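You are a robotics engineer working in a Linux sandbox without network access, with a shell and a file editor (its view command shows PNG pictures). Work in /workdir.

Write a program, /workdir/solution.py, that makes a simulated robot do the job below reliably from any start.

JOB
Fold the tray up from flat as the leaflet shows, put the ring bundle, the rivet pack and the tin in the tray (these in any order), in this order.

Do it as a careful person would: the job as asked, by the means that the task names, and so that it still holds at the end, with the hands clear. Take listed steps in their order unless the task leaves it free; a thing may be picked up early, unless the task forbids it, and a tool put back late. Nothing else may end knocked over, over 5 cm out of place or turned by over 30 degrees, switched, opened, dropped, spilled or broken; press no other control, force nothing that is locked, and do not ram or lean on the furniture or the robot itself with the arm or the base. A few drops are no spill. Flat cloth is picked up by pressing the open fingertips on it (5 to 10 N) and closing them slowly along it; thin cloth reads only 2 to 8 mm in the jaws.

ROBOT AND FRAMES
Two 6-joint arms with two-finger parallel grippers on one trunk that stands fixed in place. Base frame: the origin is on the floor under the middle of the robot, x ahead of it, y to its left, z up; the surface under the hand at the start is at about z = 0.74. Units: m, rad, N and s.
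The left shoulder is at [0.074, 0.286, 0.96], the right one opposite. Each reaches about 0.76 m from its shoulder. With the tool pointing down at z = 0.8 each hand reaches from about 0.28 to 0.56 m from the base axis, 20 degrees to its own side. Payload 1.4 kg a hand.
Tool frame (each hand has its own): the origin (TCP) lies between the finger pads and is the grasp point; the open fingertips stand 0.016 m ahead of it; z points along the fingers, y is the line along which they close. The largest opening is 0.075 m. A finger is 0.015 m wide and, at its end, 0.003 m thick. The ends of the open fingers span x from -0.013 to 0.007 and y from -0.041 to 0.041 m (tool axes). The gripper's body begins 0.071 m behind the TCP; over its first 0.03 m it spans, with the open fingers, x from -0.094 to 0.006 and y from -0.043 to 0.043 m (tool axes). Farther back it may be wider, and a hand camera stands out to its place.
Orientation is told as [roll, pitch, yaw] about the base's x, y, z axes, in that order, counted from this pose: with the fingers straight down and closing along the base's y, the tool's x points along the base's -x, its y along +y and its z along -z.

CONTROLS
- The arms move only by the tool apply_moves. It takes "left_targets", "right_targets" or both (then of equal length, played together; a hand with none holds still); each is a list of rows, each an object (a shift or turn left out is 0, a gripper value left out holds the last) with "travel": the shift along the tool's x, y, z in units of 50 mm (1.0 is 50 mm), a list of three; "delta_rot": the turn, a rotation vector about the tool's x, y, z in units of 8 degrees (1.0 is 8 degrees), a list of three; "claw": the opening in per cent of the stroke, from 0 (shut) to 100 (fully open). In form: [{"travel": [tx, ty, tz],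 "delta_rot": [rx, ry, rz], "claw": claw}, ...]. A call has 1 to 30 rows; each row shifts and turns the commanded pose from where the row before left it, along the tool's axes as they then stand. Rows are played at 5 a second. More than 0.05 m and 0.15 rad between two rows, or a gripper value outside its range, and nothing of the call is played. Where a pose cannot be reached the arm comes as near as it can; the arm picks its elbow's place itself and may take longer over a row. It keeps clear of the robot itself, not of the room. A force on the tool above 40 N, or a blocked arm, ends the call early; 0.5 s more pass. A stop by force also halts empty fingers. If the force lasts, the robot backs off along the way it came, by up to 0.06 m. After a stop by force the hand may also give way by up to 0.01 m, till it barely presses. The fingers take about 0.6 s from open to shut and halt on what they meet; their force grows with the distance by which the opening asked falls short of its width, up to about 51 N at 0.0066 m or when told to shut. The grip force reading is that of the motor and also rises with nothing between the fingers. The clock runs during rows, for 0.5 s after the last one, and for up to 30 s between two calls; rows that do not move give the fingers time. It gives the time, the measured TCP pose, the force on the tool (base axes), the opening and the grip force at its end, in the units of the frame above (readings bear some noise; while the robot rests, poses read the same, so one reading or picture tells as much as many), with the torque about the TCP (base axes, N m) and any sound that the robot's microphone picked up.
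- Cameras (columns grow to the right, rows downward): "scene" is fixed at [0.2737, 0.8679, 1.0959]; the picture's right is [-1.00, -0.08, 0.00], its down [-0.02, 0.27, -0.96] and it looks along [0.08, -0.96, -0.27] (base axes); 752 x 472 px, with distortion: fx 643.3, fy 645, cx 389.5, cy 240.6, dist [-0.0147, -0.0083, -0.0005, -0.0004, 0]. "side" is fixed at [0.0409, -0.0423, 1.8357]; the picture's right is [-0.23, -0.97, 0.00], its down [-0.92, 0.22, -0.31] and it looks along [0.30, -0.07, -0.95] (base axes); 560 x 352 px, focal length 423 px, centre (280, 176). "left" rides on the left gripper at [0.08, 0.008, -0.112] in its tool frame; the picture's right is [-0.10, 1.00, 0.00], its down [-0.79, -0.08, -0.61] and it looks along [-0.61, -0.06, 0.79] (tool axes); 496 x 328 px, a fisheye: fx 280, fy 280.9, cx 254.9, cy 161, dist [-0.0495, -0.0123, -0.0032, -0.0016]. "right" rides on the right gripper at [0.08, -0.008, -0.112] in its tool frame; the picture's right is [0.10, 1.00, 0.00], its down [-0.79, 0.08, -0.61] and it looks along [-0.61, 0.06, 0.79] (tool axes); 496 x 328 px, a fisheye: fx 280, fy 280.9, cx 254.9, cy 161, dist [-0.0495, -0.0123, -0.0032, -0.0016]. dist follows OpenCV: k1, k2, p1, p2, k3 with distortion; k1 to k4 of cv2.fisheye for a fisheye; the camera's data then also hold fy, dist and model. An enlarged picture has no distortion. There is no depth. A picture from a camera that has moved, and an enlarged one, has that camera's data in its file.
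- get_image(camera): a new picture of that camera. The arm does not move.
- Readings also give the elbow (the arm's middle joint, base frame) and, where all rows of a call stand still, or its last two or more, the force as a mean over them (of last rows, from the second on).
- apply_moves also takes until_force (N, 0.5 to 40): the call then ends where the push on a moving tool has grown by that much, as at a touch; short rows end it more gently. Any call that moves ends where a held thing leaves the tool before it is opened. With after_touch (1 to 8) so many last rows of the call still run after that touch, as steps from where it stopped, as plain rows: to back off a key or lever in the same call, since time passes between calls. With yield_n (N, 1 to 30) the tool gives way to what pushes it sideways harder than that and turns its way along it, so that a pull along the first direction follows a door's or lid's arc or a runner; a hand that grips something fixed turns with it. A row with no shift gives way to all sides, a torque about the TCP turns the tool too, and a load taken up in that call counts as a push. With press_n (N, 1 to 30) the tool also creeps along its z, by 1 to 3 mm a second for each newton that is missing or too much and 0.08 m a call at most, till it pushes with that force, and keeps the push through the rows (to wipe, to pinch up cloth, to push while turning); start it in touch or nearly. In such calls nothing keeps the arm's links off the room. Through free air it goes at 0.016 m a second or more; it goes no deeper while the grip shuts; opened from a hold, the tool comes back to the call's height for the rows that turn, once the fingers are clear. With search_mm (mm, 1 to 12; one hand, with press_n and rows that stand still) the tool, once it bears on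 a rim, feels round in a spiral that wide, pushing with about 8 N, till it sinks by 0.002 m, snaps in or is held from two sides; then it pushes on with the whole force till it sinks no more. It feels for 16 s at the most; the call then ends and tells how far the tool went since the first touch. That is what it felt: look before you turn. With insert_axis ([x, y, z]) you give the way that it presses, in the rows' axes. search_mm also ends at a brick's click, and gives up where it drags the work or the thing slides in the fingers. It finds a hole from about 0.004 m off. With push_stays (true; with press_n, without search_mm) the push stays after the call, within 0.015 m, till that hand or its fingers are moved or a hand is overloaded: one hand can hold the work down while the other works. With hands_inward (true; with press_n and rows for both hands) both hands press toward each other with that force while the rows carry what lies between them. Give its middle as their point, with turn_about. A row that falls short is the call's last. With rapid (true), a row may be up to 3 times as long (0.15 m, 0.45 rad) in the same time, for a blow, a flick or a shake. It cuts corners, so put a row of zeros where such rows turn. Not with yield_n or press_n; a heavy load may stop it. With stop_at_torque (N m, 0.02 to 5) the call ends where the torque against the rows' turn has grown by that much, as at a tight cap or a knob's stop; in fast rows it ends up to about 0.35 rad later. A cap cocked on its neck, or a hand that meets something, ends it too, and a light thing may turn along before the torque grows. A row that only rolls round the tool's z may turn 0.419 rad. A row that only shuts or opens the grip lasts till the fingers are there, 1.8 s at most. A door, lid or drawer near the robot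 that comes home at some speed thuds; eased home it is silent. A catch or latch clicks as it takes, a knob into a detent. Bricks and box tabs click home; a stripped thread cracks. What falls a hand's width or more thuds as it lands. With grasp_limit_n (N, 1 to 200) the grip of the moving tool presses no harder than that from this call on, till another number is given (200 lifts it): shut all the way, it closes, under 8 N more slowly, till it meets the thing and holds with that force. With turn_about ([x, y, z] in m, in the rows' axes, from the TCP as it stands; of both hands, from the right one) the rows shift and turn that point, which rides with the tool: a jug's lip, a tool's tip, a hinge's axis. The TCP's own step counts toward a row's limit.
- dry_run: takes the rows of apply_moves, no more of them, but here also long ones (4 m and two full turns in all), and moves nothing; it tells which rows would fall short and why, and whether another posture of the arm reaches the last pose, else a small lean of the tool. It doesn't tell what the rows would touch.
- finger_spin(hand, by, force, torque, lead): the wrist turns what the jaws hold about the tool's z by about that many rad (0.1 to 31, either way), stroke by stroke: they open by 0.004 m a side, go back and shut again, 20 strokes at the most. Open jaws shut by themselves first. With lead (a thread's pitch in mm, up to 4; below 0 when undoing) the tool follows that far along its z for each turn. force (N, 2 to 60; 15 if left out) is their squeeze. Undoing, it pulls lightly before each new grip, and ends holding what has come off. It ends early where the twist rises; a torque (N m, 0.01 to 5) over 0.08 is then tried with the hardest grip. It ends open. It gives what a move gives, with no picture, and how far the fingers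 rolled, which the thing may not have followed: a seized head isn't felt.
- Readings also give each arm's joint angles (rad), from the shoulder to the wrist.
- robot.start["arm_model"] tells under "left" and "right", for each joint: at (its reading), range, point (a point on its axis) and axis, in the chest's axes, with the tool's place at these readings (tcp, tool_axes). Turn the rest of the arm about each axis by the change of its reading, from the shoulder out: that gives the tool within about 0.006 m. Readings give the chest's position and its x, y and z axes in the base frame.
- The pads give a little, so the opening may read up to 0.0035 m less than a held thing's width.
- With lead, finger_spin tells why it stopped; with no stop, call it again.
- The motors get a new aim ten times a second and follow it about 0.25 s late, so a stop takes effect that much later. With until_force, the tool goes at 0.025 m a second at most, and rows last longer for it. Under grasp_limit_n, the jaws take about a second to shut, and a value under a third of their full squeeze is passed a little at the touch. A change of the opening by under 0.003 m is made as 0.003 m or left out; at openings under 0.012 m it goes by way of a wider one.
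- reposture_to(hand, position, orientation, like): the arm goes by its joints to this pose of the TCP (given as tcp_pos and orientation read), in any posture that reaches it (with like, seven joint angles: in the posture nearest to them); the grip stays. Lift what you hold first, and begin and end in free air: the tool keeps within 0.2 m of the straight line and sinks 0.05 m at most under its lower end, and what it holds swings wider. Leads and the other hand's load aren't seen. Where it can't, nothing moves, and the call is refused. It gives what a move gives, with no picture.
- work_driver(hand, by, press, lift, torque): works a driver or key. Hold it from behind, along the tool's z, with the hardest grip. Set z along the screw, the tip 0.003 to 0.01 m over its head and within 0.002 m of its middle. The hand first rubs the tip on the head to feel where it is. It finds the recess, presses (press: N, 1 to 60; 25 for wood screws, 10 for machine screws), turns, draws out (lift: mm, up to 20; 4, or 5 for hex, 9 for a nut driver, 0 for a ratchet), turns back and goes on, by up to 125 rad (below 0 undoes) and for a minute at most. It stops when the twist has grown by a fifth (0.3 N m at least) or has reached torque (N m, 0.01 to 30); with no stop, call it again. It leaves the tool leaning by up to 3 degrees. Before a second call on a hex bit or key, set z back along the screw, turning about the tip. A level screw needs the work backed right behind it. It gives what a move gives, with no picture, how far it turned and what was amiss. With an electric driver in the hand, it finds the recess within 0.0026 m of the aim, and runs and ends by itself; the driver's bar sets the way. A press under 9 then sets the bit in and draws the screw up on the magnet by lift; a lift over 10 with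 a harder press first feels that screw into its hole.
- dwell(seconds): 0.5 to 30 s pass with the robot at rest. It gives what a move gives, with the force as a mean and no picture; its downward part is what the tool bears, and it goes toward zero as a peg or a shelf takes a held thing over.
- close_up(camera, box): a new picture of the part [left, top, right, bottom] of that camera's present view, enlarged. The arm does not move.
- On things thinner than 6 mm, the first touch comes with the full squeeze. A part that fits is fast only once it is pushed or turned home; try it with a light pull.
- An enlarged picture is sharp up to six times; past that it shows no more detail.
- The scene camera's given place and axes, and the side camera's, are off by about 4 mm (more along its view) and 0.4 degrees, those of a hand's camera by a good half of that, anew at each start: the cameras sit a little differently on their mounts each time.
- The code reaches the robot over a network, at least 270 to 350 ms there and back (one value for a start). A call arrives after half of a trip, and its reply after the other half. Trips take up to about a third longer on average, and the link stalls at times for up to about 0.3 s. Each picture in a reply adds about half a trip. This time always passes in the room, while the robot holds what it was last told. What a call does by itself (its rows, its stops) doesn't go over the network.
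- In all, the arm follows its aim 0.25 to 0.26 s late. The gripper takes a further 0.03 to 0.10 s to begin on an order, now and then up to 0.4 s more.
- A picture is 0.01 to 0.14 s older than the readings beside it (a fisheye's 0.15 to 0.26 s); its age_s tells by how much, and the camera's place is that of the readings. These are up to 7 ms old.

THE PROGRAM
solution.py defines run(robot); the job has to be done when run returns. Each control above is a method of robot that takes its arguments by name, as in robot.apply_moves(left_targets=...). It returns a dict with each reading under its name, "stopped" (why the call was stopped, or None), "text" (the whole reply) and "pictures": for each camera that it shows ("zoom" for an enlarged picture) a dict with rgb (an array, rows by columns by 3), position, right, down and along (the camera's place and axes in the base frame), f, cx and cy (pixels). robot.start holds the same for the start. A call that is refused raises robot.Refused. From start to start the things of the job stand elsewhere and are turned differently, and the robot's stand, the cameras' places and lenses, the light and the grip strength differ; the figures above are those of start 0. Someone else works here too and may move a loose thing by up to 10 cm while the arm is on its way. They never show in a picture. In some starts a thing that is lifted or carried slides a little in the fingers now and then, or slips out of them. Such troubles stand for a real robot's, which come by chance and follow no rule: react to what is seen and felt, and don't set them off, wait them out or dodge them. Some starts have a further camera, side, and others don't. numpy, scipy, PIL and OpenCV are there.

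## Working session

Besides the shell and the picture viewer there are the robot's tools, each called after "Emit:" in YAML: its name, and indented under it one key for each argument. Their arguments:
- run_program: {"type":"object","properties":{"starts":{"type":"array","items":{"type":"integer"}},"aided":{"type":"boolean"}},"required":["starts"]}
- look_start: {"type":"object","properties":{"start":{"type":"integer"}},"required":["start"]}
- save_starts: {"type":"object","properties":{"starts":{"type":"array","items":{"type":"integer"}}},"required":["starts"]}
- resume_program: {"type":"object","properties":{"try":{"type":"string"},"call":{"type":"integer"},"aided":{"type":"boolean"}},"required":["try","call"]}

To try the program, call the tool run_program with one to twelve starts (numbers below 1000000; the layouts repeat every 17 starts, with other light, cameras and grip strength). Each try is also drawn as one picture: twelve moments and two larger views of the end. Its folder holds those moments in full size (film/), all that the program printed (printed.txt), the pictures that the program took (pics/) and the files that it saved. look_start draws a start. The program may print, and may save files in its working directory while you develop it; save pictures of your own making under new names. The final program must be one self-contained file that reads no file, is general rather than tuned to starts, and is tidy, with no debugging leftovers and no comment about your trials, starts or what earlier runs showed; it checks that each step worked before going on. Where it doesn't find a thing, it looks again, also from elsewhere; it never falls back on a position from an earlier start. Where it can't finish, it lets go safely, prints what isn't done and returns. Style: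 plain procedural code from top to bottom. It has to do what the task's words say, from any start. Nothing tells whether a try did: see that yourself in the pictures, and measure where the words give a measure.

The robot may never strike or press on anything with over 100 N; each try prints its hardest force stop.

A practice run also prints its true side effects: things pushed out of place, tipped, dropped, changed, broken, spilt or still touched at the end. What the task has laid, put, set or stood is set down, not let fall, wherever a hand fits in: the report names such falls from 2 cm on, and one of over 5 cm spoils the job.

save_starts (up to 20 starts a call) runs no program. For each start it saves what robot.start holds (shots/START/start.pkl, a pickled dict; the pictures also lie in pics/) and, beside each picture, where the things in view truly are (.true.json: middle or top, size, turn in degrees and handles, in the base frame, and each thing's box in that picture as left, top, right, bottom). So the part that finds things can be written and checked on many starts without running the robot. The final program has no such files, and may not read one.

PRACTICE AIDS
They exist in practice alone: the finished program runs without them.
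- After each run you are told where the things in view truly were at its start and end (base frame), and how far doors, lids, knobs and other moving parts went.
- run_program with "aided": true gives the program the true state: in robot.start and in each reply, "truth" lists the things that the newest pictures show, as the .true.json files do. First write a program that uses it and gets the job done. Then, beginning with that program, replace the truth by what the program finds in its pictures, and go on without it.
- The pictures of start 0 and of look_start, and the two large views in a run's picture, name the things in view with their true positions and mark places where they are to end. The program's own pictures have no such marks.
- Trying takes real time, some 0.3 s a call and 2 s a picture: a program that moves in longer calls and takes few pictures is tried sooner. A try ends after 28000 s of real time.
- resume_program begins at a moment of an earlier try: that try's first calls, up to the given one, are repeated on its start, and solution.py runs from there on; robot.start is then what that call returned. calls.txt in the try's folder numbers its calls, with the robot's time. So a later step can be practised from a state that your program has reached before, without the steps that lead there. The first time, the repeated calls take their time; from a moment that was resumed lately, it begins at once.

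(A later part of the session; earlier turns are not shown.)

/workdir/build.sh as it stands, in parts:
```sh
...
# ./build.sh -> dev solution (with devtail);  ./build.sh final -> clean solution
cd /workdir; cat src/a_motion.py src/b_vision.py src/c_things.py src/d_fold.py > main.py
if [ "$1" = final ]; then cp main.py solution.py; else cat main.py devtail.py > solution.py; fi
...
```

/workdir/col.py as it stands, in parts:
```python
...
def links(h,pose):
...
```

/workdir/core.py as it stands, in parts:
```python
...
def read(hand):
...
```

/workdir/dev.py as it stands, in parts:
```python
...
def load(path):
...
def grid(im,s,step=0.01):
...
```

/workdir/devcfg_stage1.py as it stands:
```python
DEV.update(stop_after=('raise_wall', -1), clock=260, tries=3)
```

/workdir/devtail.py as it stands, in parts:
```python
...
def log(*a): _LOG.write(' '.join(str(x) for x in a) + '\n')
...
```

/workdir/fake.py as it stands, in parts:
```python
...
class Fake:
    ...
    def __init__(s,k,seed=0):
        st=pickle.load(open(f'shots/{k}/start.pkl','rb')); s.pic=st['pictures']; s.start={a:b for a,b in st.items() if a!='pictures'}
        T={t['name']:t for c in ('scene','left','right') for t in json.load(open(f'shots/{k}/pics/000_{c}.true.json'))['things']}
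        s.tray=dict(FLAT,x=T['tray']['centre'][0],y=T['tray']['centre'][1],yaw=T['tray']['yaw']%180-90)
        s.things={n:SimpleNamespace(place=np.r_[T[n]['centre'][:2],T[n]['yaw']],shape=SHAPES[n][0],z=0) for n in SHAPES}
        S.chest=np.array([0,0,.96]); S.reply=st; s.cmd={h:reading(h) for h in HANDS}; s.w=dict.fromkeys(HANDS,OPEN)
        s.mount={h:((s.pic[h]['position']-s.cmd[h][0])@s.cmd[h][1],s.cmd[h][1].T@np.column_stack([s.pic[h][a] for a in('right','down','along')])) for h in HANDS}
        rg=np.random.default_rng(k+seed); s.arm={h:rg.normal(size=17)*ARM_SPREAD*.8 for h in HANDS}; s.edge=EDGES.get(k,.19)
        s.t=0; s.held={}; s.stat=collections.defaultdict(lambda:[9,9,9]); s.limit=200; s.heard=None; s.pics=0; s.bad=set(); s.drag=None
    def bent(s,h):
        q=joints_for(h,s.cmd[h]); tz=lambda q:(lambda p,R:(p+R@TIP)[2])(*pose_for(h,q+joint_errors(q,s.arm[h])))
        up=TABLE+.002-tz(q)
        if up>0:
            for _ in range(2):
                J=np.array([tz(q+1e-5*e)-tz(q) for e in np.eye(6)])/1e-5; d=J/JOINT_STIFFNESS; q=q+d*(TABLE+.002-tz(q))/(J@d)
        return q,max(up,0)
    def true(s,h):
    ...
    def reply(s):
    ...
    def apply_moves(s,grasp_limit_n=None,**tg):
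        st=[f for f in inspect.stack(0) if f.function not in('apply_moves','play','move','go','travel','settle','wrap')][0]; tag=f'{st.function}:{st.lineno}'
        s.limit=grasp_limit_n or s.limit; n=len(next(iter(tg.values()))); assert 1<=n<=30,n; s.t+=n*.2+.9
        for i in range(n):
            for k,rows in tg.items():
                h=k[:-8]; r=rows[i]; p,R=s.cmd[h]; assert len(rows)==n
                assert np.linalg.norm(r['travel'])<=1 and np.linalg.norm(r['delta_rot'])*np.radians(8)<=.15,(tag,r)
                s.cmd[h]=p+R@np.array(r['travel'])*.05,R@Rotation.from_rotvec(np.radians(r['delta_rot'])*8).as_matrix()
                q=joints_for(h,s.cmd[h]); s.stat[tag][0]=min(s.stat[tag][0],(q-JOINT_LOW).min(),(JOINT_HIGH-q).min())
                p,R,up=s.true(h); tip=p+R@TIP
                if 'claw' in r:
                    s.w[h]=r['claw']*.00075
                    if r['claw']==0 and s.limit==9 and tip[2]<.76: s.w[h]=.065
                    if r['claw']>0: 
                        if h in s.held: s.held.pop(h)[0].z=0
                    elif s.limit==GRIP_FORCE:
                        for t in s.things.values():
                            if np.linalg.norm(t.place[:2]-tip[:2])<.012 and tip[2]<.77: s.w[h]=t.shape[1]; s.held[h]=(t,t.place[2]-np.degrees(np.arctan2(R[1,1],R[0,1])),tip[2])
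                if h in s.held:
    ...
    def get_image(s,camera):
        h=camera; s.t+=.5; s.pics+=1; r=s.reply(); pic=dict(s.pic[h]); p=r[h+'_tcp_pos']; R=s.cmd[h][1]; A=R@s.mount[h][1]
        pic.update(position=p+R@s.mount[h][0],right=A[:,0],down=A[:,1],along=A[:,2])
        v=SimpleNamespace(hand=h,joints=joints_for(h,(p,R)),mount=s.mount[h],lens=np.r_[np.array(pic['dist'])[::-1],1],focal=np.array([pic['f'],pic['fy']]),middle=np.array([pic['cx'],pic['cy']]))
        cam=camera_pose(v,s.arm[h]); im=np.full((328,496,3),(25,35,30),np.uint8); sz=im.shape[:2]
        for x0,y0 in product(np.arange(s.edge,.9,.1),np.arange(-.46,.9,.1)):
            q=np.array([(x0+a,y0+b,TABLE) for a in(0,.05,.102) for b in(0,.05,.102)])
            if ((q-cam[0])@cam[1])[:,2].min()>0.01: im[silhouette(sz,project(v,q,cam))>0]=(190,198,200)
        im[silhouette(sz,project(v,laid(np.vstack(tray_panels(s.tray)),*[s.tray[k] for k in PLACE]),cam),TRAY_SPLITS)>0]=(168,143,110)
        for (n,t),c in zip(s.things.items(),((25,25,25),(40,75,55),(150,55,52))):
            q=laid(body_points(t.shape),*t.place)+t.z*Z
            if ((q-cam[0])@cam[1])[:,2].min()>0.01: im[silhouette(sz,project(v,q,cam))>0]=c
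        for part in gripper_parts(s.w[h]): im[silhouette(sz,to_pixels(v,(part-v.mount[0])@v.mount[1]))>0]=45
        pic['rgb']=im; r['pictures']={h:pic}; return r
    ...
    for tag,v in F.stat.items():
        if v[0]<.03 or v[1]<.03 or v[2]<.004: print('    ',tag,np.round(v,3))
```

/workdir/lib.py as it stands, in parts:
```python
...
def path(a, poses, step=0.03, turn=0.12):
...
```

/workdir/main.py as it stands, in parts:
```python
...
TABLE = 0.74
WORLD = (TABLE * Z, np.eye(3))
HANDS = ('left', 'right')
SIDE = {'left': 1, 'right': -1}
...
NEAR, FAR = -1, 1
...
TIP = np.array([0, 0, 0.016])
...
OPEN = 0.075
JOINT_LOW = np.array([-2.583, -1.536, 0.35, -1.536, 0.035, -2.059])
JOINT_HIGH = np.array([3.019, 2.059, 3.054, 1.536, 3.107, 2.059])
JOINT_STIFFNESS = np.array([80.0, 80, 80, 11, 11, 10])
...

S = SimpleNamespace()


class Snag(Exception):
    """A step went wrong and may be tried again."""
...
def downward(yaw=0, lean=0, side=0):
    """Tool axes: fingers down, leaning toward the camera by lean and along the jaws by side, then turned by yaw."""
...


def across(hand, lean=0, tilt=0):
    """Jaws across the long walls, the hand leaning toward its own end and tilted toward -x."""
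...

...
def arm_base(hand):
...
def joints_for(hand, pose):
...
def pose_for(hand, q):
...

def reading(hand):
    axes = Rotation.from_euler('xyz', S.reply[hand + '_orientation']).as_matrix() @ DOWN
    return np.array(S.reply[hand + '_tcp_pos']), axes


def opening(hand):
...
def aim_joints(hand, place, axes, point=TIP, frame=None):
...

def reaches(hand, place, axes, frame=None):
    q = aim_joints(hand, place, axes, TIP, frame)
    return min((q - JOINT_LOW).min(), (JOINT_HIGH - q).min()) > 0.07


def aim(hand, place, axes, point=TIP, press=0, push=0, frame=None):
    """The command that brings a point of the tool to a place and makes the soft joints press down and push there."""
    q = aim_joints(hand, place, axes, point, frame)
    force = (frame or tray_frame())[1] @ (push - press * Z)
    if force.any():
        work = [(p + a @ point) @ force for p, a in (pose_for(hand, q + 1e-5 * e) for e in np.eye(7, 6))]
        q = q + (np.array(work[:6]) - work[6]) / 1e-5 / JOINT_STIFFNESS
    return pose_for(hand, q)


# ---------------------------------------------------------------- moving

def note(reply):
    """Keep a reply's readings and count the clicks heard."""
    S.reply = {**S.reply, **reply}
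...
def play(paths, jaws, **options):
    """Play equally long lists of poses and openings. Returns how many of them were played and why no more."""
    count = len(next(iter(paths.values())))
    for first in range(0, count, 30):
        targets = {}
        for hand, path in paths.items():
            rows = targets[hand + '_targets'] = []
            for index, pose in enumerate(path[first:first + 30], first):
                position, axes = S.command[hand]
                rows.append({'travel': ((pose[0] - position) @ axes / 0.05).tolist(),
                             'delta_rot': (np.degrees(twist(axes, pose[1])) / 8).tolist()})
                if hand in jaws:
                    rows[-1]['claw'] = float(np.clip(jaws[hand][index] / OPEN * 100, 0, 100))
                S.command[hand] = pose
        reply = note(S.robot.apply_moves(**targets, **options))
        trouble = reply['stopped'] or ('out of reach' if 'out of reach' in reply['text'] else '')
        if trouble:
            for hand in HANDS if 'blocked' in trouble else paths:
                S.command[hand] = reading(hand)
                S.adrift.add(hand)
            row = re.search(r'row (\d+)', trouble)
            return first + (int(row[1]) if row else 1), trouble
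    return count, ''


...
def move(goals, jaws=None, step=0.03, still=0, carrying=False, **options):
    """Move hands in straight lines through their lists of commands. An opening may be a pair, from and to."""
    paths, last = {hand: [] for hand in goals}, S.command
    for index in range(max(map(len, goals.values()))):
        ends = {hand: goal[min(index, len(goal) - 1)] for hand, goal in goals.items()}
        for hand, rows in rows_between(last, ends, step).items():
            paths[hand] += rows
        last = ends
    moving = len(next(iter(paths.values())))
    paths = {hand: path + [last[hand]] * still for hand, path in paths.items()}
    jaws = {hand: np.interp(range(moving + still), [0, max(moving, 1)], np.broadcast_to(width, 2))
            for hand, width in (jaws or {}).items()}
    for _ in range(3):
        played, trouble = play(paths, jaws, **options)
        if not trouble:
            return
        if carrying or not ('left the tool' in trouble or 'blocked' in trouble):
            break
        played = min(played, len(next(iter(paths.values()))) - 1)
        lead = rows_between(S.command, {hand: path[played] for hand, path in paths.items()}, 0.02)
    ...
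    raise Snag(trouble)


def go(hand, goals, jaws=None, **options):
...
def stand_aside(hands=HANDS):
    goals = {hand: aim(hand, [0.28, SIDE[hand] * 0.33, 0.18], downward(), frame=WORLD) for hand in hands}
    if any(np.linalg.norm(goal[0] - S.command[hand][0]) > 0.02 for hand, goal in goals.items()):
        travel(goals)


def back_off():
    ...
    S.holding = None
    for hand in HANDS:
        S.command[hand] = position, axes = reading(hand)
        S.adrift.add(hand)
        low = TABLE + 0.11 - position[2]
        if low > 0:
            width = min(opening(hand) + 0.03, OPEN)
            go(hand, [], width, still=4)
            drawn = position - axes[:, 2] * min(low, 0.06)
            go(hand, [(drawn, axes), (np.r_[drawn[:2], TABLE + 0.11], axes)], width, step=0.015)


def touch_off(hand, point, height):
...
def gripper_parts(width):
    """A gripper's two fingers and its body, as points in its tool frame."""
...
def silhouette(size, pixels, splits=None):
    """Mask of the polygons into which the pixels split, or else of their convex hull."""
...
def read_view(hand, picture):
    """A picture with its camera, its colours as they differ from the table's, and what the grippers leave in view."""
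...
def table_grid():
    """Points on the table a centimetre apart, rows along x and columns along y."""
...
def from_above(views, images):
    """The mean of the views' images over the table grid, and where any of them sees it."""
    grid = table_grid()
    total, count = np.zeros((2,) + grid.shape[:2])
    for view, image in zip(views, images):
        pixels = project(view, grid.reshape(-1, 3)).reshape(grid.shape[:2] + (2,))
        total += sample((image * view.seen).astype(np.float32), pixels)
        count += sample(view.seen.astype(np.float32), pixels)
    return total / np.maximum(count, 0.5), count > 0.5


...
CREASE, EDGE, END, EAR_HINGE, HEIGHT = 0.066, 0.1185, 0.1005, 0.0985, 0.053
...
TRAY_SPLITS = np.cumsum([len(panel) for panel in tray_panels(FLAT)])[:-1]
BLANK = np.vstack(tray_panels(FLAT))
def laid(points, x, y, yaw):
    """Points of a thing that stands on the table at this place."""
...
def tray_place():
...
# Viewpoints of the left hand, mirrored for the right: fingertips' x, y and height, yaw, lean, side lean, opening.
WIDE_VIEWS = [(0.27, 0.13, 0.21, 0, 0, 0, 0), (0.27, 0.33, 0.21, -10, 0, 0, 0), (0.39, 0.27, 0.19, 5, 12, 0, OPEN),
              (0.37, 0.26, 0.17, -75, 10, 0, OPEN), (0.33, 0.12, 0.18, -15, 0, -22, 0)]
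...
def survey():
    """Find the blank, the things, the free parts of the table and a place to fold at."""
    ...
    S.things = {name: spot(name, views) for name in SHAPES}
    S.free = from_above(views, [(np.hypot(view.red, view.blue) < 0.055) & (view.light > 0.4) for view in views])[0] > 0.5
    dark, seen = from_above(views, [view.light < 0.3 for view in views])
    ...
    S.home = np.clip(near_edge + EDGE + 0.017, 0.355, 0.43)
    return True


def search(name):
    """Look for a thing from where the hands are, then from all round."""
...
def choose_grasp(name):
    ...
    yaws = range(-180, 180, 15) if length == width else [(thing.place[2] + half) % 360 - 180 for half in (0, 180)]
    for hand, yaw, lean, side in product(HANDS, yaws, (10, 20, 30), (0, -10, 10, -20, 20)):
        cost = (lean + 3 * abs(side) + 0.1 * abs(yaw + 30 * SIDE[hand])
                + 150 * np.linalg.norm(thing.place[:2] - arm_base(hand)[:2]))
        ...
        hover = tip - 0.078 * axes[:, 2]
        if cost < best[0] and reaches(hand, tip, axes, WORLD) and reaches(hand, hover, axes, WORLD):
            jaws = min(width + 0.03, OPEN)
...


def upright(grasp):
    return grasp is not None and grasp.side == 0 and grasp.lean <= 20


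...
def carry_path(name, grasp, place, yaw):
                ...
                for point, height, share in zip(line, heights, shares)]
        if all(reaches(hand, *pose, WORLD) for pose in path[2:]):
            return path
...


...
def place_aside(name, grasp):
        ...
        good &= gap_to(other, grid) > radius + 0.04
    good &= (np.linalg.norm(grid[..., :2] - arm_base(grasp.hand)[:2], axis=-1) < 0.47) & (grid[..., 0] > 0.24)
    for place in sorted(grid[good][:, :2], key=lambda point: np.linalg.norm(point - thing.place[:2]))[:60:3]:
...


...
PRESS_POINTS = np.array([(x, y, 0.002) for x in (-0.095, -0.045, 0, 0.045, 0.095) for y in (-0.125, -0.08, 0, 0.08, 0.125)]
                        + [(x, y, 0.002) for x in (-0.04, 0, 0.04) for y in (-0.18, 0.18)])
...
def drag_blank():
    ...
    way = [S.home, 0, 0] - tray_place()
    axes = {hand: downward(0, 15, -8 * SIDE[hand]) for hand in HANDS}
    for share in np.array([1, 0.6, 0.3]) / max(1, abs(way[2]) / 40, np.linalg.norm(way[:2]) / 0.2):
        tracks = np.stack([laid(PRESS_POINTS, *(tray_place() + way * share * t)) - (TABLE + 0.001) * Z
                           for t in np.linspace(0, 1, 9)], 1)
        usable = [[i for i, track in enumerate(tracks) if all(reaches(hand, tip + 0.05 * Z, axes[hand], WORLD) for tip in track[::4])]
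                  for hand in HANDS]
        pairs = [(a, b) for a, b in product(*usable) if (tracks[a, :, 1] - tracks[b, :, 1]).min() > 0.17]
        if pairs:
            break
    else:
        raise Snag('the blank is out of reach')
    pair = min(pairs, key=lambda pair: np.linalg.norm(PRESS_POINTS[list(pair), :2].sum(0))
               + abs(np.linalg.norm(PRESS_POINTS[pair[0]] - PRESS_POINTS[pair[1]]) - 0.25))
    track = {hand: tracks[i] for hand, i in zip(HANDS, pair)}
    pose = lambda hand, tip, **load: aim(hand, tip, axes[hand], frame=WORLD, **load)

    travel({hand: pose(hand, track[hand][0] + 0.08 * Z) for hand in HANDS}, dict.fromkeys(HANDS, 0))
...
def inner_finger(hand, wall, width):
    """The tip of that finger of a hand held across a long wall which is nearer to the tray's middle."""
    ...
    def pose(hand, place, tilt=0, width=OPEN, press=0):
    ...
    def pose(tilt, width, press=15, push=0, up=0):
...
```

View /workdir/pics/m.png

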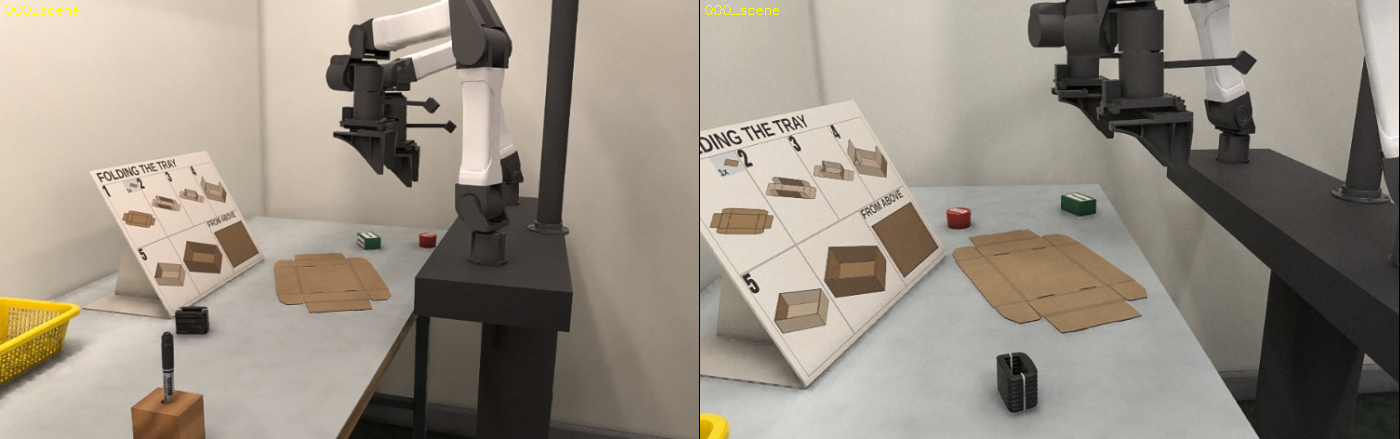

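```bash
cd /workdir && cat > col2.py <<'E'
exec(open('col.py').read().split("if __name__")[0])
from scipy.optimize import least_squares
B=[(h,p) for h,p,w in one if 'body' in w]
T=[p for p,w in two if all('other arm' in x for x in w.values())]; F=[p for p,w in two if not any(w.values())]
def prep(L): return np.array([p[0] for h,p in L]),np.array([p[1] for h,p in L]),np.array([links(h,p)[2] for h,p in L])
b=prep(B); tl,tr=[prep([(h,p[h]) for p in T]) for h in HANDS]; fl,fr=[prep([(h,p[h]) for p in F]) for h in HANDS]
x0=np.array([[0,.04,.008,.012],[-.03,.04,-.035,.015],[-.085,.04,-.075,.018],[0,.04,-.075,.018],[.08,0,-.112,.025],[-.044,0,-.12,.04],[-.044,0,-.17,.04],[.04,0,-.11,.012],[-.044,.035,-.075,.02]])
def sph(d,v):
    s=v[:x0.size].reshape(-1,4); s=np.vstack([s,s*[1,-1,1,1]])
    return np.concatenate([d[0][:,None]+np.einsum('nij,kj->nki',d[1],s[:,:3]),d[2][:,None]],1),np.r_[s[:,3],v[-5]]
def body(v):
    c,r=sph(b,v); xb,yb,z0,z1=v[-4:]; e=np.stack([c[...,0]-xb,np.abs(c[...,1])-yb,np.abs(c[...,2]-(z0+z1)/2)-(z1-z0)/2],-1)
    return (np.linalg.norm(np.maximum(e,0),axis=-1)+np.minimum(e.max(-1),0)-r)
def pair(l,r_,v):
    a,r=sph(l,v); c,_=sph(r_,v); return (np.linalg.norm(a[:,:,None]-c[:,None],axis=-1)-r[:,None]-r).min((1,2))
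v0=np.r_[x0.ravel(),.045,.165,.45,.83,.89]
f=lambda v:np.r_[body(v).min(1),pair(tl,tr,v),np.minimum(pair(fl,fr,v),0),(v-v0)*.15]
v=least_squares(f,v0,loss='soft_l1',f_scale=.003).x
print(v[:x0.size].reshape(-1,4),v[-5:]); P=[0,2,10,50,90,98,100]
print(len(B),np.percentile(body(v).min(1),P)); print(len(T),np.percentile(pair(tl,tr,v),P)); print(len(F),np.percentile(pair(fl,fr,v),P)); print(np.bincount(body(v).argmin(1)))
E
python3 col2.py
```

```text
[[ 0.011  0.046  0.001  0.009]
 [-0.05   0.023  0.017  0.008]
 [-0.107  0.051 -0.065  0.018]
 [ 0.01   0.067 -0.057  0.006]
 [ 0.098 -0.017 -0.126  0.01 ]
 [-0.051  0.015 -0.184 -0.   ]
 [-0.023  0.026 -0.157  0.012]
 [ 0.053 -0.02  -0.104  0.011]
 [-0.035  0.032 -0.055  0.008]] [0.031 0.155 0.434 0.783 0.861]
224 [-0.019 -0.01  -0.005 -0.     0.005  0.024  0.061]
140 [-0.027 -0.015 -0.008  0.001  0.011  0.023  0.029]
57 [-0.011 -0.009 -0.004  0.002  0.012  0.022  0.038]
[31  5 15 28 27  0  0  2  0 40  2 12 31 28  0  1  2]
```

```bash
cd /workdir && cat >> col2.py <<'E'
def clr(h,p):
    global b
    b=prep([(h,p)]); return body(v).min()*1000
for k in (0,1,9,10,13,6,8,14,16):
    d=f'runs/053_start{k}'; n=[int(l.split()[-1]) for l in open(d+'/log.txt') if l.startswith('== raise')][0]
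    S.__dict__.update(pickle.load(open(f'{d}/state_{n:03d}.pkl','rb'))); S.chest=np.array([0,0,.96])
    wall=NEAR; st=EDGE+.005-OPEN-.0015
    P=lambda h,x,t,w,pr,le:aim(h,np.array([wall*x,SIDE[h]*.082,.002]),across(h,le,wall*t),inner_finger(h,wall,w),pr)
    l=P('left',st+.021,-2,.033,18,10); r=P('right',st,-1,OPEN,20,28); r2=P('right',st+.008,0,.036,10,28)
    print(k,np.round(tray_place(),3),'body l %.0f r %.0f r2 %.0f pair %.0f'%(clr('left',l),clr('right',r),clr('right',r2),1000*pair(prep([('left',l)]),prep([('right',r)]),v)[0]),l[0],r[0])
E
python3 col2.py | tail -9
```

```text
0 [ 0.354 -0.002  1.775] body l 9 r -10 r2 28 pair 29 [0.232 0.108 0.733] [ 0.206 -0.144  0.727]
1 [ 0.352 -0.002  2.183] body l 11 r -12 r2 29 pair 28 [0.235 0.11  0.733] [ 0.205 -0.137  0.725]
9 [ 0.354 -0.001 -3.098] body l 26 r -11 r2 21 pair 35 [0.246 0.122 0.732] [ 0.197 -0.125  0.726]
10 [ 0.352 -0.002  1.5  ] body l 13 r -12 r2 29 pair 30 [0.237 0.111 0.733] [ 0.204 -0.136  0.724]
13 [ 0.355 -0.002 -0.592] body l 13 r -11 r2 28 pair 31 [0.234 0.109 0.732] [ 0.205 -0.146  0.723]
6 [ 0.369  0.003 -2.174] body l 26 r -0 r2 41 pair 25 [0.249 0.105 0.73 ] [ 0.218 -0.141  0.725]
8 [ 0.408 -0.003  2.958] body l 59 r 51 r2 96 pair 14 [0.284 0.09  0.724] [ 0.267 -0.143  0.717]
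14 [ 0.376  0.004 -2.152] body l 35 r 2 r2 42 pair 25 [0.258 0.111 0.729] [ 0.22  -0.137  0.724]
16 [ 0.371  0.009 -1.899] body l 33 r 4 r2 49 pair 27 [0.255 0.112 0.731] [ 0.222 -0.131  0.723]
```

```bash
cd /workdir && cat top.py; for k in 0 1 4 6 8 9 10 12 13 14 15 16; do python3 - <<E
import pickle,glob
import numpy as np
f=sorted(glob.glob('runs/053_start$k/state_*.pkl'))[1]; s=pickle.load(open(f,'rb')); fr=s['free']
xs=np.linspace(.1,.75,66); col=fr[:,45:76].mean(1)
print($k,'home',round(s['home'],3),''.join(str(min(int(c*10),9)) for c in col))
E
done; echo "                0.1       0.2       0.3       0.4       0.5       0.6       0.7"
```

```text
import sys,json,glob,cv2,numpy as np
from dev import *
ims=[]
for s in map(int,sys.argv[1:]):
    fs=glob.glob(f'shots/{s}/pics/000_*.png')
    f=[x for x in fs if 'side' in x] or [x for x in fs if 'scene' in x]
    p=load(f[0]); sc=0.0022
    im=rectify(p,[0.38,0,0.74],[0,-1,0],[-1,0,0],500,320,sc)[...,::-1].copy()
    for x in np.arange(0.1,0.75,0.1):
        r=int(160-(x-0.38)/sc); cv2.line(im,(0,r),(500,r),(255,120,0),1); cv2.putText(im,'%.1f'%x,(0,r),0,0.35,(0,255,255),1)
    cv2.line(im,(250,0),(250,320),(255,120,0),1)
    cv2.putText(im,str(s)+' '+f[0].split('_')[-1][:-4],(30,14),0,0.5,(0,0,255),2)
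    ims.append(im)
while len(ims)%3: ims.append(ims[0]*0)
cv2.imwrite('pics/m.png',np.vstack([np.hstack(ims[i:i+3]) for i in range(0,len(ims),3)]))
0 home 0.355 000001999910000000000000000000000299999999999999998520000000000000
1 home 0.355 003239999999999877655433221111111000001112346789998631000000000000
4 home 0.355 000013321121100000001112222333444455567999999962000000000000000000
6 home 0.371 000000000000004999999766555443333444444555667788899999999960000000
8 home 0.411 000000000000000000099976532110000000000000000012345789866421000211
9 home 0.355 000049999999875432100000000000000011223345678999999200000000000000
10 home 0.355 000004000199999999988766544332222321112222222357899995554444443333
12 home 0.355 000000000644444433333333333344444444555543332225789999855555554333
13 home 0.355 000000000000000009999999300000000000000000000000299999999999999999
14 home 0.381 000000000000000499999642200000000000001000112457998766677865111110
15 home 0.355 000003754332222222233222233445567788999999999999730000000000000111
16 home 0.371 000000000000009999999866666444444443211133445689889898999998753311
                0.1       0.2       0.3       0.4       0.5       0.6       0.7
```

```bash
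cd /workdir && python3 top.py 4 5 15 0 1 9
```

```text
(no output)
```

View /workdir/pics/m.png

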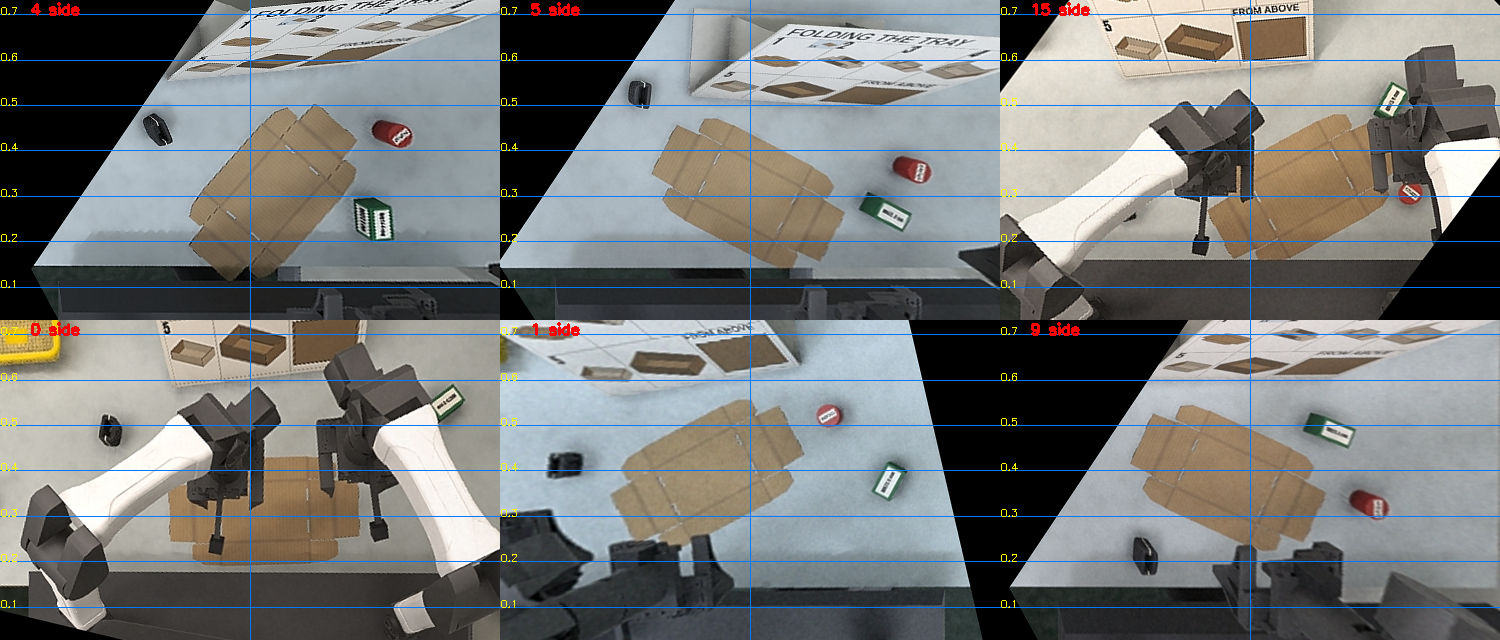

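```bash
cd /workdir && cat > col3.py <<'E'
exec(open('col.py').read().split("if __name__")[0])
from scipy.optimize import least_squares
B=[(h,p) for h,p,w in one if 'body' in w]
P=np.array([p[0] for h,p in B]); R=np.array([p[1] for h,p in B]); sd=np.array([SIDE[h] for h,p in B])
def dist(pts,box,r=0):
    c=P[:,None]+np.einsum('nij,nkj->nki',R,pts[None]*np.c_[np.ones(len(sd)),sd,np.ones(len(sd))][:,None]); xb,yb,z0,z1=box
    e=np.stack([c[...,0]-xb,np.abs(c[...,1])-yb,np.abs(c[...,2]-(z0+z1)/2)-(z1-z0)/2],-1)
    return np.linalg.norm(np.maximum(e,0),axis=-1)+np.minimum(e.max(-1),0)-r
def shape(v):
    x0,x1,w,z0,z1,fw,cx,cz,cw,fz=v[:10]
    rack=np.array(list(product((x0,x1),(-w,w),np.linspace(z0,z1,3))))
    fing=np.array([(x+(xx-x)*t,s*(.04+(fw-.04)*t),.016+(fz-.016)*t) for t in np.linspace(0,1,5) for s in(-1,1) for x,xx in((.007,.007),(-.007,x0))])
    cam=np.array(list(product((cx,),(.008-cw,.008+cw),(cz-.012,cz+.012))))
    return np.vstack([rack,fing,cam])
v0=np.array([-.1,.012,.055,-.06,-.1,.05,.095,-.115,.012,-.06,.165,.44,.79,.865])
v=least_squares(lambda v:np.r_[dist(shape(v),v[10:]).min(1),(v-v0)*.1],v0,loss='soft_l1',f_scale=.002).x
d=dist(shape(v),v[10:]); print(v); Q=[0,2,10,50,90,98,100]; print(np.percentile(d.min(1),Q))
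for i in np.argsort(-d.min(1))[:12]: print(B[i][0],P[i],'z',R[i][:,2].round(2),'x',R[i][:,0].round(2),round(d[i].min(),3),d[i].argmin(),joints_for(B[i][0],B[i][1]).round(2))
g=np.vstack(gripper_parts(OPEN)[:2]+[np.array(list(product((-.1,.012),(-.055,.055),(-.06,-.08,-.1)))),np.array(list(product((.095,),(-.015,.015),(-.105,-.13))))])
for xb in(.16,.165,.17): print(xb,np.percentile(dist(g,(xb,.44,.78,.865)).min(1),Q))
E
python3 col3.py
```

```text
[-0.087  0.006  0.062 -0.057 -0.069  0.059  0.1   -0.112  0.01  -0.052  0.165  0.436  0.775  0.862]
[-0.011 -0.007 -0.003  0.     0.002  0.025  0.064]
left [0.249 0.328 0.864] z [ 0.18  0.2  -0.96] x [-0.93 -0.28 -0.23] 0.064 22 [-0.04 -0.23  2.49  0.69  1.76  0.25]
right [ 0.239 -0.257  0.852] z [ 0.1   0.49 -0.87] x [-0.98  0.19 -0.01] 0.053 30 [-0.23 -0.03  2.5   0.69  1.05 -0.03]
left [0.221 0.206 0.857] z [ 0.19 -0.05 -0.98] x [-0.96  0.19 -0.19] 0.038 20 [ 0.5  -0.24  2.52  0.67  1.62  0.3 ]
left [0.212 0.281 0.837] z [-0.07  0.02 -1.  ] x [-0.95  0.3   0.07] 0.027 20 [ 0.17 -0.03  2.48  0.76  1.58 -0.13]
right [ 0.217 -0.256  0.848] z [ 0.01 -0.18 -0.98] x [-0.92 -0.38  0.06] 0.026 20 [ 0.43 -0.04  2.44  0.8   1.74  0.04]
right [ 0.225 -0.399  0.848] z [ 0.17 -0.43 -0.89] x [-0.75  0.52 -0.4 ] 0.023 22 [-0.28 -0.31  2.66  0.49  1.95  0.32]
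right [ 0.255 -0.35   0.855] z [ 0.59  0.2  -0.78] x [-0.63  0.72 -0.29] 0.017 11 [-0.74 -0.32  2.74  0.36  0.99  0.12]
right [ 0.234 -0.364  0.814] z [ 0.32 -0.11 -0.94] x [-0.89  0.29 -0.34] 0.012 35 [-0.36 -0.27  2.77  0.3   1.56 -0.04]
right [ 0.159 -0.258  0.872] z [-0.34  0.18 -0.92] x [-0.15 -0.98 -0.13] 0.008 12 [ 0.33 -0.19  2.49  1.13  1.29 -1.16]
right [ 0.276 -0.033  0.72 ] z [ 0.56  0.12 -0.82] x [-0.74 -0.36 -0.56] 0.007 34 [ 1.03  0.6   2.36 -0.26  2.    0.52]
right [ 0.19  -0.392  0.796] z [ 0.13 -0.2  -0.97] x [-0.99 -0.08 -0.12] 0.007 8 [-0.35 -0.16  2.8   0.31  1.71 -0.43]
right [ 0.245 -0.395  0.844] z [ 0.52 -0.23 -0.82] x [-0.72  0.4  -0.57] 0.006 35 [-0.52 -0.53  2.85  0.22  1.51 -0.01]
0.16 [-0.017 -0.005 -0.002  0.002  0.008  0.029  0.068]
0.165 [-0.022 -0.01  -0.005 -0.002  0.004  0.024  0.063]
0.17 [-0.027 -0.015 -0.009 -0.006 -0.001  0.02   0.058]
```

```bash
cd /workdir && for k in 12 6 13 16; do echo "--$k"; grep -E "drag_blank:(991|999|1003|1005)|CAL" runs/053_start$k/log.txt | head -13 | sed 's/F\[[^]]*\]//g; s/ l\[[-0-9. ]*\] r\[.*//; s/w0 //g' | cut -c1-110; done
```

```text
--12
  CAL 10 378 100 -70.2 true 388 101 -70.0
  CAL 2 379 100 -70.2 true 388 101 -70.0
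  80 #39 drag_blank:991   l[415 217 3]  e21 | r[331 -22 4]  e25  @388 101 -70.0  
  84 #40 drag_blank:999   l[332 163 6]  e44 | r[394 -82 3]  e22  @377 56 -41.0  
  85 #41 drag_blank:1003  l[328 161 6]  e0 | r[395 -83 3]  e0  @376 55 -40.0  STOP out of reach
--6
  CAL 10 477 185 -35.4 true 487 170 -37.0
  CAL 2 477 184 -35.4 true 487 170 -37.0
  74 #39 drag_blank:991   l[544 287 4]  e34 | r[401 78 6]  e35  @487 170 -37.0  
  80 #40 drag_blank:999   l[382 137 6]  e41 | r[368 -118 2]  e34  @377 16 -10.0  
  82 #41 drag_blank:1003  l[382 137 7]  e46 | r[368 -118 2]  e34  @377 16 -10.0  
  83 #42 drag_blank:1003  l[381 137 7]  e50 | r[368 -118 2]  e33  @377 16 -10.0  
  84 #43 drag_blank:1003  l[380 137 7]  e53 | r[368 -118 2]  e32  @377 16 -10.0  
  87 #44 drag_blank:1005  l[379 138 83]  e4 | r[365 -119 80]  e3  @375 15 -10.0  
  CAL 2 372 23 -8.1 true 375 15 -10.0
  96 #49 drag_blank:991   l[385 150 6]  e26 | r[347 -108 2]  e16  @375 15 -10.0  
  99 #50 drag_blank:999   l[376 134 6]  e41 | r[360 -127 3]  e25  @376 3 -6.0  
 100 #51 drag_blank:1003  l[368 125 6]  e42 | r[363 -137 3]  e22  @374 -5 -4.0  
 102 #52 drag_blank:1003  l[367 126 6]  e44 | r[363 -135 3]  e19  @374 -5 -4.0  
--13
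  CAL 10 459 7 -0.6 true 440 3 -1.0
  CAL 2 459 7 -0.6 true 440 3 -1.0
  83 #42 drag_blank:991   l[454 135 4]  w1 e23 | r[447 -123 -3]  e15  @440 3 -1.0  
  88 #43 drag_blank:999   l[359 127 5]  w1 e43 | r[355 -129 5]  e44  @350 -3 -1.0  
  89 #44 drag_blank:1003  l[350 126 4]  w1 e44 | r[346 -130 5]  e45  @341 -3 -1.0  
  91 #45 drag_blank:1005  l[348 127 82]  w1 e3 | r[343 -133 82]  e4  @340 -3 0.0  
  CAL 2 360 0 -0.1 true 340 -3 0.0
  CAL 12 355 -2 -0.6 true 340 -3 0.0
--16
  CAL 10 431 191 -1.2 true 442 181 -2.0
  CAL 2 432 190 -1.2 true 442 181 -2.0
 103 #49 drag_blank:991   l[429 316 3]  e22 | r[424 62 5]  e38  @442 181 -2.0  
 109 #50 drag_blank:999   l[368 128 5]  w1 e28 | r[368 -126 5]  e43  @382 3 -2.0  
 110 #51 drag_blank:1003  l[367 128 5]  w1 e31 | r[368 -127 5]  e46  @382 3 -2.0  
 112 #52 drag_blank:1005  l[367 128 82]  w1 e3 | r[366 -127 82]  e3  @381 3 -2.0  
  CAL 2 373 10 -1.6 true 381 3 -2.0
  CAL 12 371 9 -1.9 true 381 3 -2.0
```

```bash
cd /workdir && python3 - <<'E'
import re
def sub(path, old, new):
    s=open(path).read(); assert s.count(old)==1,(path,old[:50],s.count(old)); open(path,'w').write(s.replace(old,new))
A='src/a_motion.py'
sub(A,'''
S = SimpleNamespace()
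''','''# The corners of a gripper and its camera in the tool frame.
HULL = np.array([(x, y, z) for x in (-0.087, 0.006) for y in (-0.062, 0.062) for z in (-0.052, -0.07)]
                + [(x, y, z) for x, z in ((-0.007, 0.016), (-0.047, -0.018), (0.007, 0.016), (0.007, -0.018)) for y in (-0.045, 0.045)]
                + [(0.1, y, z) for y in (-0.016, 0.016) for z in (-0.1, -0.124)])

S = SimpleNamespace()
''')
sub(A,'''def reading(hand):''','''def body_gap(hand, pose):
    """How far a hand keeps from the platform that the arms stand on and from its own arm's foot."""
    points = pose[0] + HULL @ pose[1].T
    beyond = np.abs(points - S.chest - [0, 0, -0.1415]) - [0.165, 0.436, 0.0435]
    platform = np.linalg.norm(np.maximum(beyond, 0), axis=1) + np.minimum(beyond.max(1), 0)
    return min(platform.min(), np.linalg.norm((points - arm_base(hand))[:, :2], axis=1).min() - 0.08)


def reading(hand):''')
sub(A,'''def reaches(hand, place, axes, frame=None):
    q = aim_joints(hand, place, axes, TIP, frame)
    return min((q - JOINT_LOW).min(), (JOINT_HIGH - q).min()) > 0.07
''','''def reaches(hand, place, axes, margin=0.01):
    """Whether the fingertips can be at this place over the table, so far clear of the robot's body."""
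    q = aim_joints(hand, place, axes, TIP, WORLD)
    return min((q - JOINT_LOW).min(), (JOINT_HIGH - q).min()) > 0.07 and body_gap(hand, pose_for(hand, q)) > margin
''')
sub(A,'''    if force.any():
        work = [(p + a @ point) @ force for p, a in (pose_for(hand, q + 1e-5 * e) for e in np.eye(7, 6))]
        q = q + (np.array(work[:6]) - work[6]) / 1e-5 / JOINT_STIFFNESS
    return pose_for(hand, q)
''','''    if force.any():
        work = [(p + a @ point) @ force for p, a in (pose_for(hand, q + 1e-5 * e) for e in np.eye(7, 6))]
        strain = (np.array(work[:6]) - work[6]) / 1e-5 / JOINT_STIFFNESS
        for share in np.linspace(1, 0.4, 13):
            loaded = q + share * strain
            if body_gap(hand, pose_for(hand, loaded)) > 0.005 and min((loaded - JOINT_LOW).min(), (JOINT_HIGH - loaded).min()) > 0.01:
                break
        q = loaded
    return pose_for(hand, q)
''')
sub(A,'''        trouble = reply['stopped'] or ('out of reach' if 'out of reach' in reply['text'] else '')
''','''        trouble = reply['stopped'] or ''.join(re.findall('.*out of reach.*', reply['text']))
''')
sub(A,"aim(hand, [0.28, SIDE[hand] * 0.33, 0.18]","aim(hand, [0.3, SIDE[hand] * 0.33, 0.18]")
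sub(A,'''        S.command[hand] = position, axes = reading(hand)
        S.adrift.add(hand)
        low = TABLE + 0.11 - position[2]
        if low > 0:
            width = min(opening(hand) + 0.03, OPEN)
            go(hand, [], width, still=4)
            drawn = position - axes[:, 2] * min(low, 0.06)
            go(hand, [(drawn, axes), (np.r_[drawn[:2], TABLE + 0.11], axes)], width, step=0.015)
''','''        S.command[hand] = position, axes = reading(hand)
        S.adrift.add(hand)
        low = TABLE + 0.11 - position[2]
        if low > 0:
            width = min(opening(hand) + 0.03, OPEN)
            go(hand, [], width, still=4)
            drawn = position - axes[:, 2] * min(low, 0.06)
            drawn[0] += max(0.012 - body_gap(hand, (drawn, axes)), 0)
            go(hand, [(drawn, axes), (np.r_[drawn[:2], TABLE + 0.12], axes)], width, step=0.015)
''')
C='src/c_things.py'
sub(C,"WIDE_VIEWS = [(0.27, 0.13, 0.21, 0, 0, 0, 0), (0.27, 0.33, 0.21, -10, 0, 0, 0),","WIDE_VIEWS = [(0.27, 0.13, 0.21, 0, 0, 0, 0), (0.28, 0.33, 0.21, -10, 0, 0, 0),")
s=open(C).read()
old=s[s.index("    S.free = from_above("):s.index("    return True\n\n\ndef search")]
sub(C,old,'''    grid = table_grid()
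    bare = from_above(views, [(np.hypot(view.red, view.blue) < 0.055) & (view.light > 0.4) for view in views])[0] > 0.5
    blank = silhouette(bare.shape, (laid(BLANK, *tray_place()) - grid[0, 0])[:, 1::-1] * 100, TRAY_SPLITS)
    S.free = bare | (cv2.dilate(blank, np.ones((3, 3), np.uint8)) > 0)
    ahead, open_rows = grid[:, 0, 0], S.free[:, np.abs(grid[0, :, 1]) < 0.175].mean(1) > 0.55
    near_edge, far_edge = ahead[open_rows.argmax()] - 0.005, ahead[~open_rows & (ahead > 0.48)].min(initial=1) - 0.005
    S.home = np.clip(near_edge + EDGE + 0.012, np.clip(far_edge - EDGE - 0.026, 0.365, 0.385), 0.43)
''')
sub(C,'''    for hand, yaw, lean, side in product(HANDS, yaws, (10, 20, 30), (0, -10, 10, -20, 20)):
        cost = (lean + 3 * abs(side)''','''    for hand, yaw, lean, side in product(HANDS, yaws, (10, 20, 0, 30, -10, -20), (0, -10, 10, -20, 20)):
        cost = (abs(lean - 11) + 3 * abs(side)''')
sub(C,"reaches(hand, tip, axes, WORLD) and reaches(hand, hover, axes, WORLD):","reaches(hand, tip, axes) and reaches(hand, hover, axes):")
sub(C,"grasp.side == 0 and grasp.lean <= 20","grasp.side == 0 and 0 <= grasp.lean <= 20")
sub(C,"reaches(hand, *pose, WORLD) for pose in path[2:]","reaches(hand, *pose) for pose in path[2:] + [(np.r_[place, grasp.tip[2]], path[-1][1])]")
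sub(C,"(grid[..., 0] > 0.24)","(grid[..., 0] > 0.295)")
D='src/d_fold.py'
s=open(D).read()
old=s[s.index("    axes = {hand: downward(0, 15"):s.index("    pose = lambda hand, tip, **load")]
sub(D,old,'''    for share in np.array([1, 0.6, 0.3]) / max(1, abs(way[2]) / 40, np.linalg.norm(way[:2]) / 0.2):
        tracks = np.stack([laid(PRESS_POINTS, *(tray_place() + way * share * t)) - (TABLE + 0.001) * Z
                           for t in np.linspace(0, 1, 9)], 1)
        usable = [{i: axes for axes in (across(hand, 12), downward(0, 15, -8 * SIDE[hand])) for i, track in enumerate(tracks)
                   if all(reaches(hand, tip + up * Z, axes, 0.04) for tip in track[::4] for up in (0, 0.06))} for hand in HANDS]
        pairs = [(a, b) for a, b in product(*usable) if (tracks[a, :, 1] - tracks[b, :, 1]).min() > 0.18]
        if pairs:
            break
    else:
        raise Snag('the blank is out of reach')
    pair = min(pairs, key=lambda pair: np.linalg.norm(PRESS_POINTS[list(pair), :2].sum(0))
               + abs(np.linalg.norm(PRESS_POINTS[pair[0]] - PRESS_POINTS[pair[1]]) - 0.25))
    track = {hand: tracks[i] for hand, i in zip(HANDS, pair)}
    axes = {hand: choices[i] for hand, choices, i in zip(HANDS, usable, pair)}
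''')
sub(D,"    for _ in range(3):\n        short","    for _ in range(2):\n        short")
s=open('fake.py').read()
s=s.replace("lambda:[9,9,9]","lambda:[9,9,9,9]").replace("                p,R,up=s.true(h); tip=p+R@TIP\n","                s.stat[tag][3]=min(s.stat[tag][3],body_gap(h,s.cmd[h])); p,R,up=s.true(h); tip=p+R@TIP\n").replace("v[0]<.03 or v[1]<.03 or v[2]<.004","v[0]<.03 or v[1]<.022 or v[2]<.004 or v[3]<.008")
s=s.replace("for x0,y0 in product(np.arange(s.edge,.9,.1),np.arange(-.46,.9,.1))","for x0,y0 in product(np.arange(s.edge,.9,.1),np.arange(-.5,.9,.1))")
open('fake.py','w').write(s)
E
cat > replay.py <<'E'
exec(open('main.py').read())
import pickle,glob,sys,time
np.set_printoptions(precision=3,suppress=True,linewidth=200); S.chest=np.array([0,0,.96])
def records(d):
    with open(d+'/views.pkl','rb') as f:
        while True:
            try: yield pickle.load(f)
            except EOFError: return
def rgb(raw): return cv2.imdecode(raw['picture']['rgb'],-1)
def views_of(rec):
    out=[]
    for raw in rec['views']:
        S.reply=raw['reply']; S.arm={h:a.copy() for h,a in raw['arm'].items()}; S.tip_rise=dict(raw['tip_rise']); S.casts={h:list(c) for h,c in raw['casts'].items()}
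        out.append(read_view(raw['hand'],{**raw['picture'],'rgb':rgb(raw)}))
    S.tray=dict(rec['tray']); return out
E
cp devcfg_stage1.py devcfg.py; ./build.sh; cat > t4.py <<'E'
exec(open('replay.py').read())
spot=lambda *a:None
for d in sorted(glob.glob('runs/053_start*')):
    rec=next(records(d)); V=views_of(rec); S.rounds=[]; views_from=lambda *a:V
    survey(); sh=S.free[:,43:78].mean(1); print(d[-7:],'%.3f'%S.home,''.join(str(min(int(c*10),9)) for c in sh))
E
python3 t4.py;  echo "              0.1       0.2       0.3       0.4       0.5       0.6       0.7"; (python3 fake.py 0 2 4 6 8 10 12 14 16 > f1.txt 2>&1 &); (python3 fake.py 1 3 5 7 9 11 13 15 > f2.txt 2>&1 &)
```

```text
_start0 0.385 000002999999999999999999999999999999999999999999998520000000000000
_start1 0.385 003239999999999999999999999999999999999999999999998642111000000000
start10 0.385 000003000199999999999999999999999999999999999999999995554444444433
start12 0.385 000000224999999999999999999999999999999998886667999999855555554433
start13 0.396 000000000000000009999999999999999999999999999999999999999999999999
start14 0.386 000000000000000499999889999999999999999999999999998876788865222111
start15 0.385 000036999999999999999999999999999999999999999999631001100000111122
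start16 0.385 000000000000009999999999999999999999887788988888888888999998853422
_start4 0.385 244589999999999999999999999999999999999999999962000000000000000000
_start6 0.385 000000000000004999999999999998888889999999999999999999999961000111
_start8 0.416 000000000000000000099999999999999999999999999999999999876532101222
_start9 0.385 000049999999999999999999999999999999998889999999999200000000000000
              0.1       0.2       0.3       0.4       0.5       0.6       0.7
```

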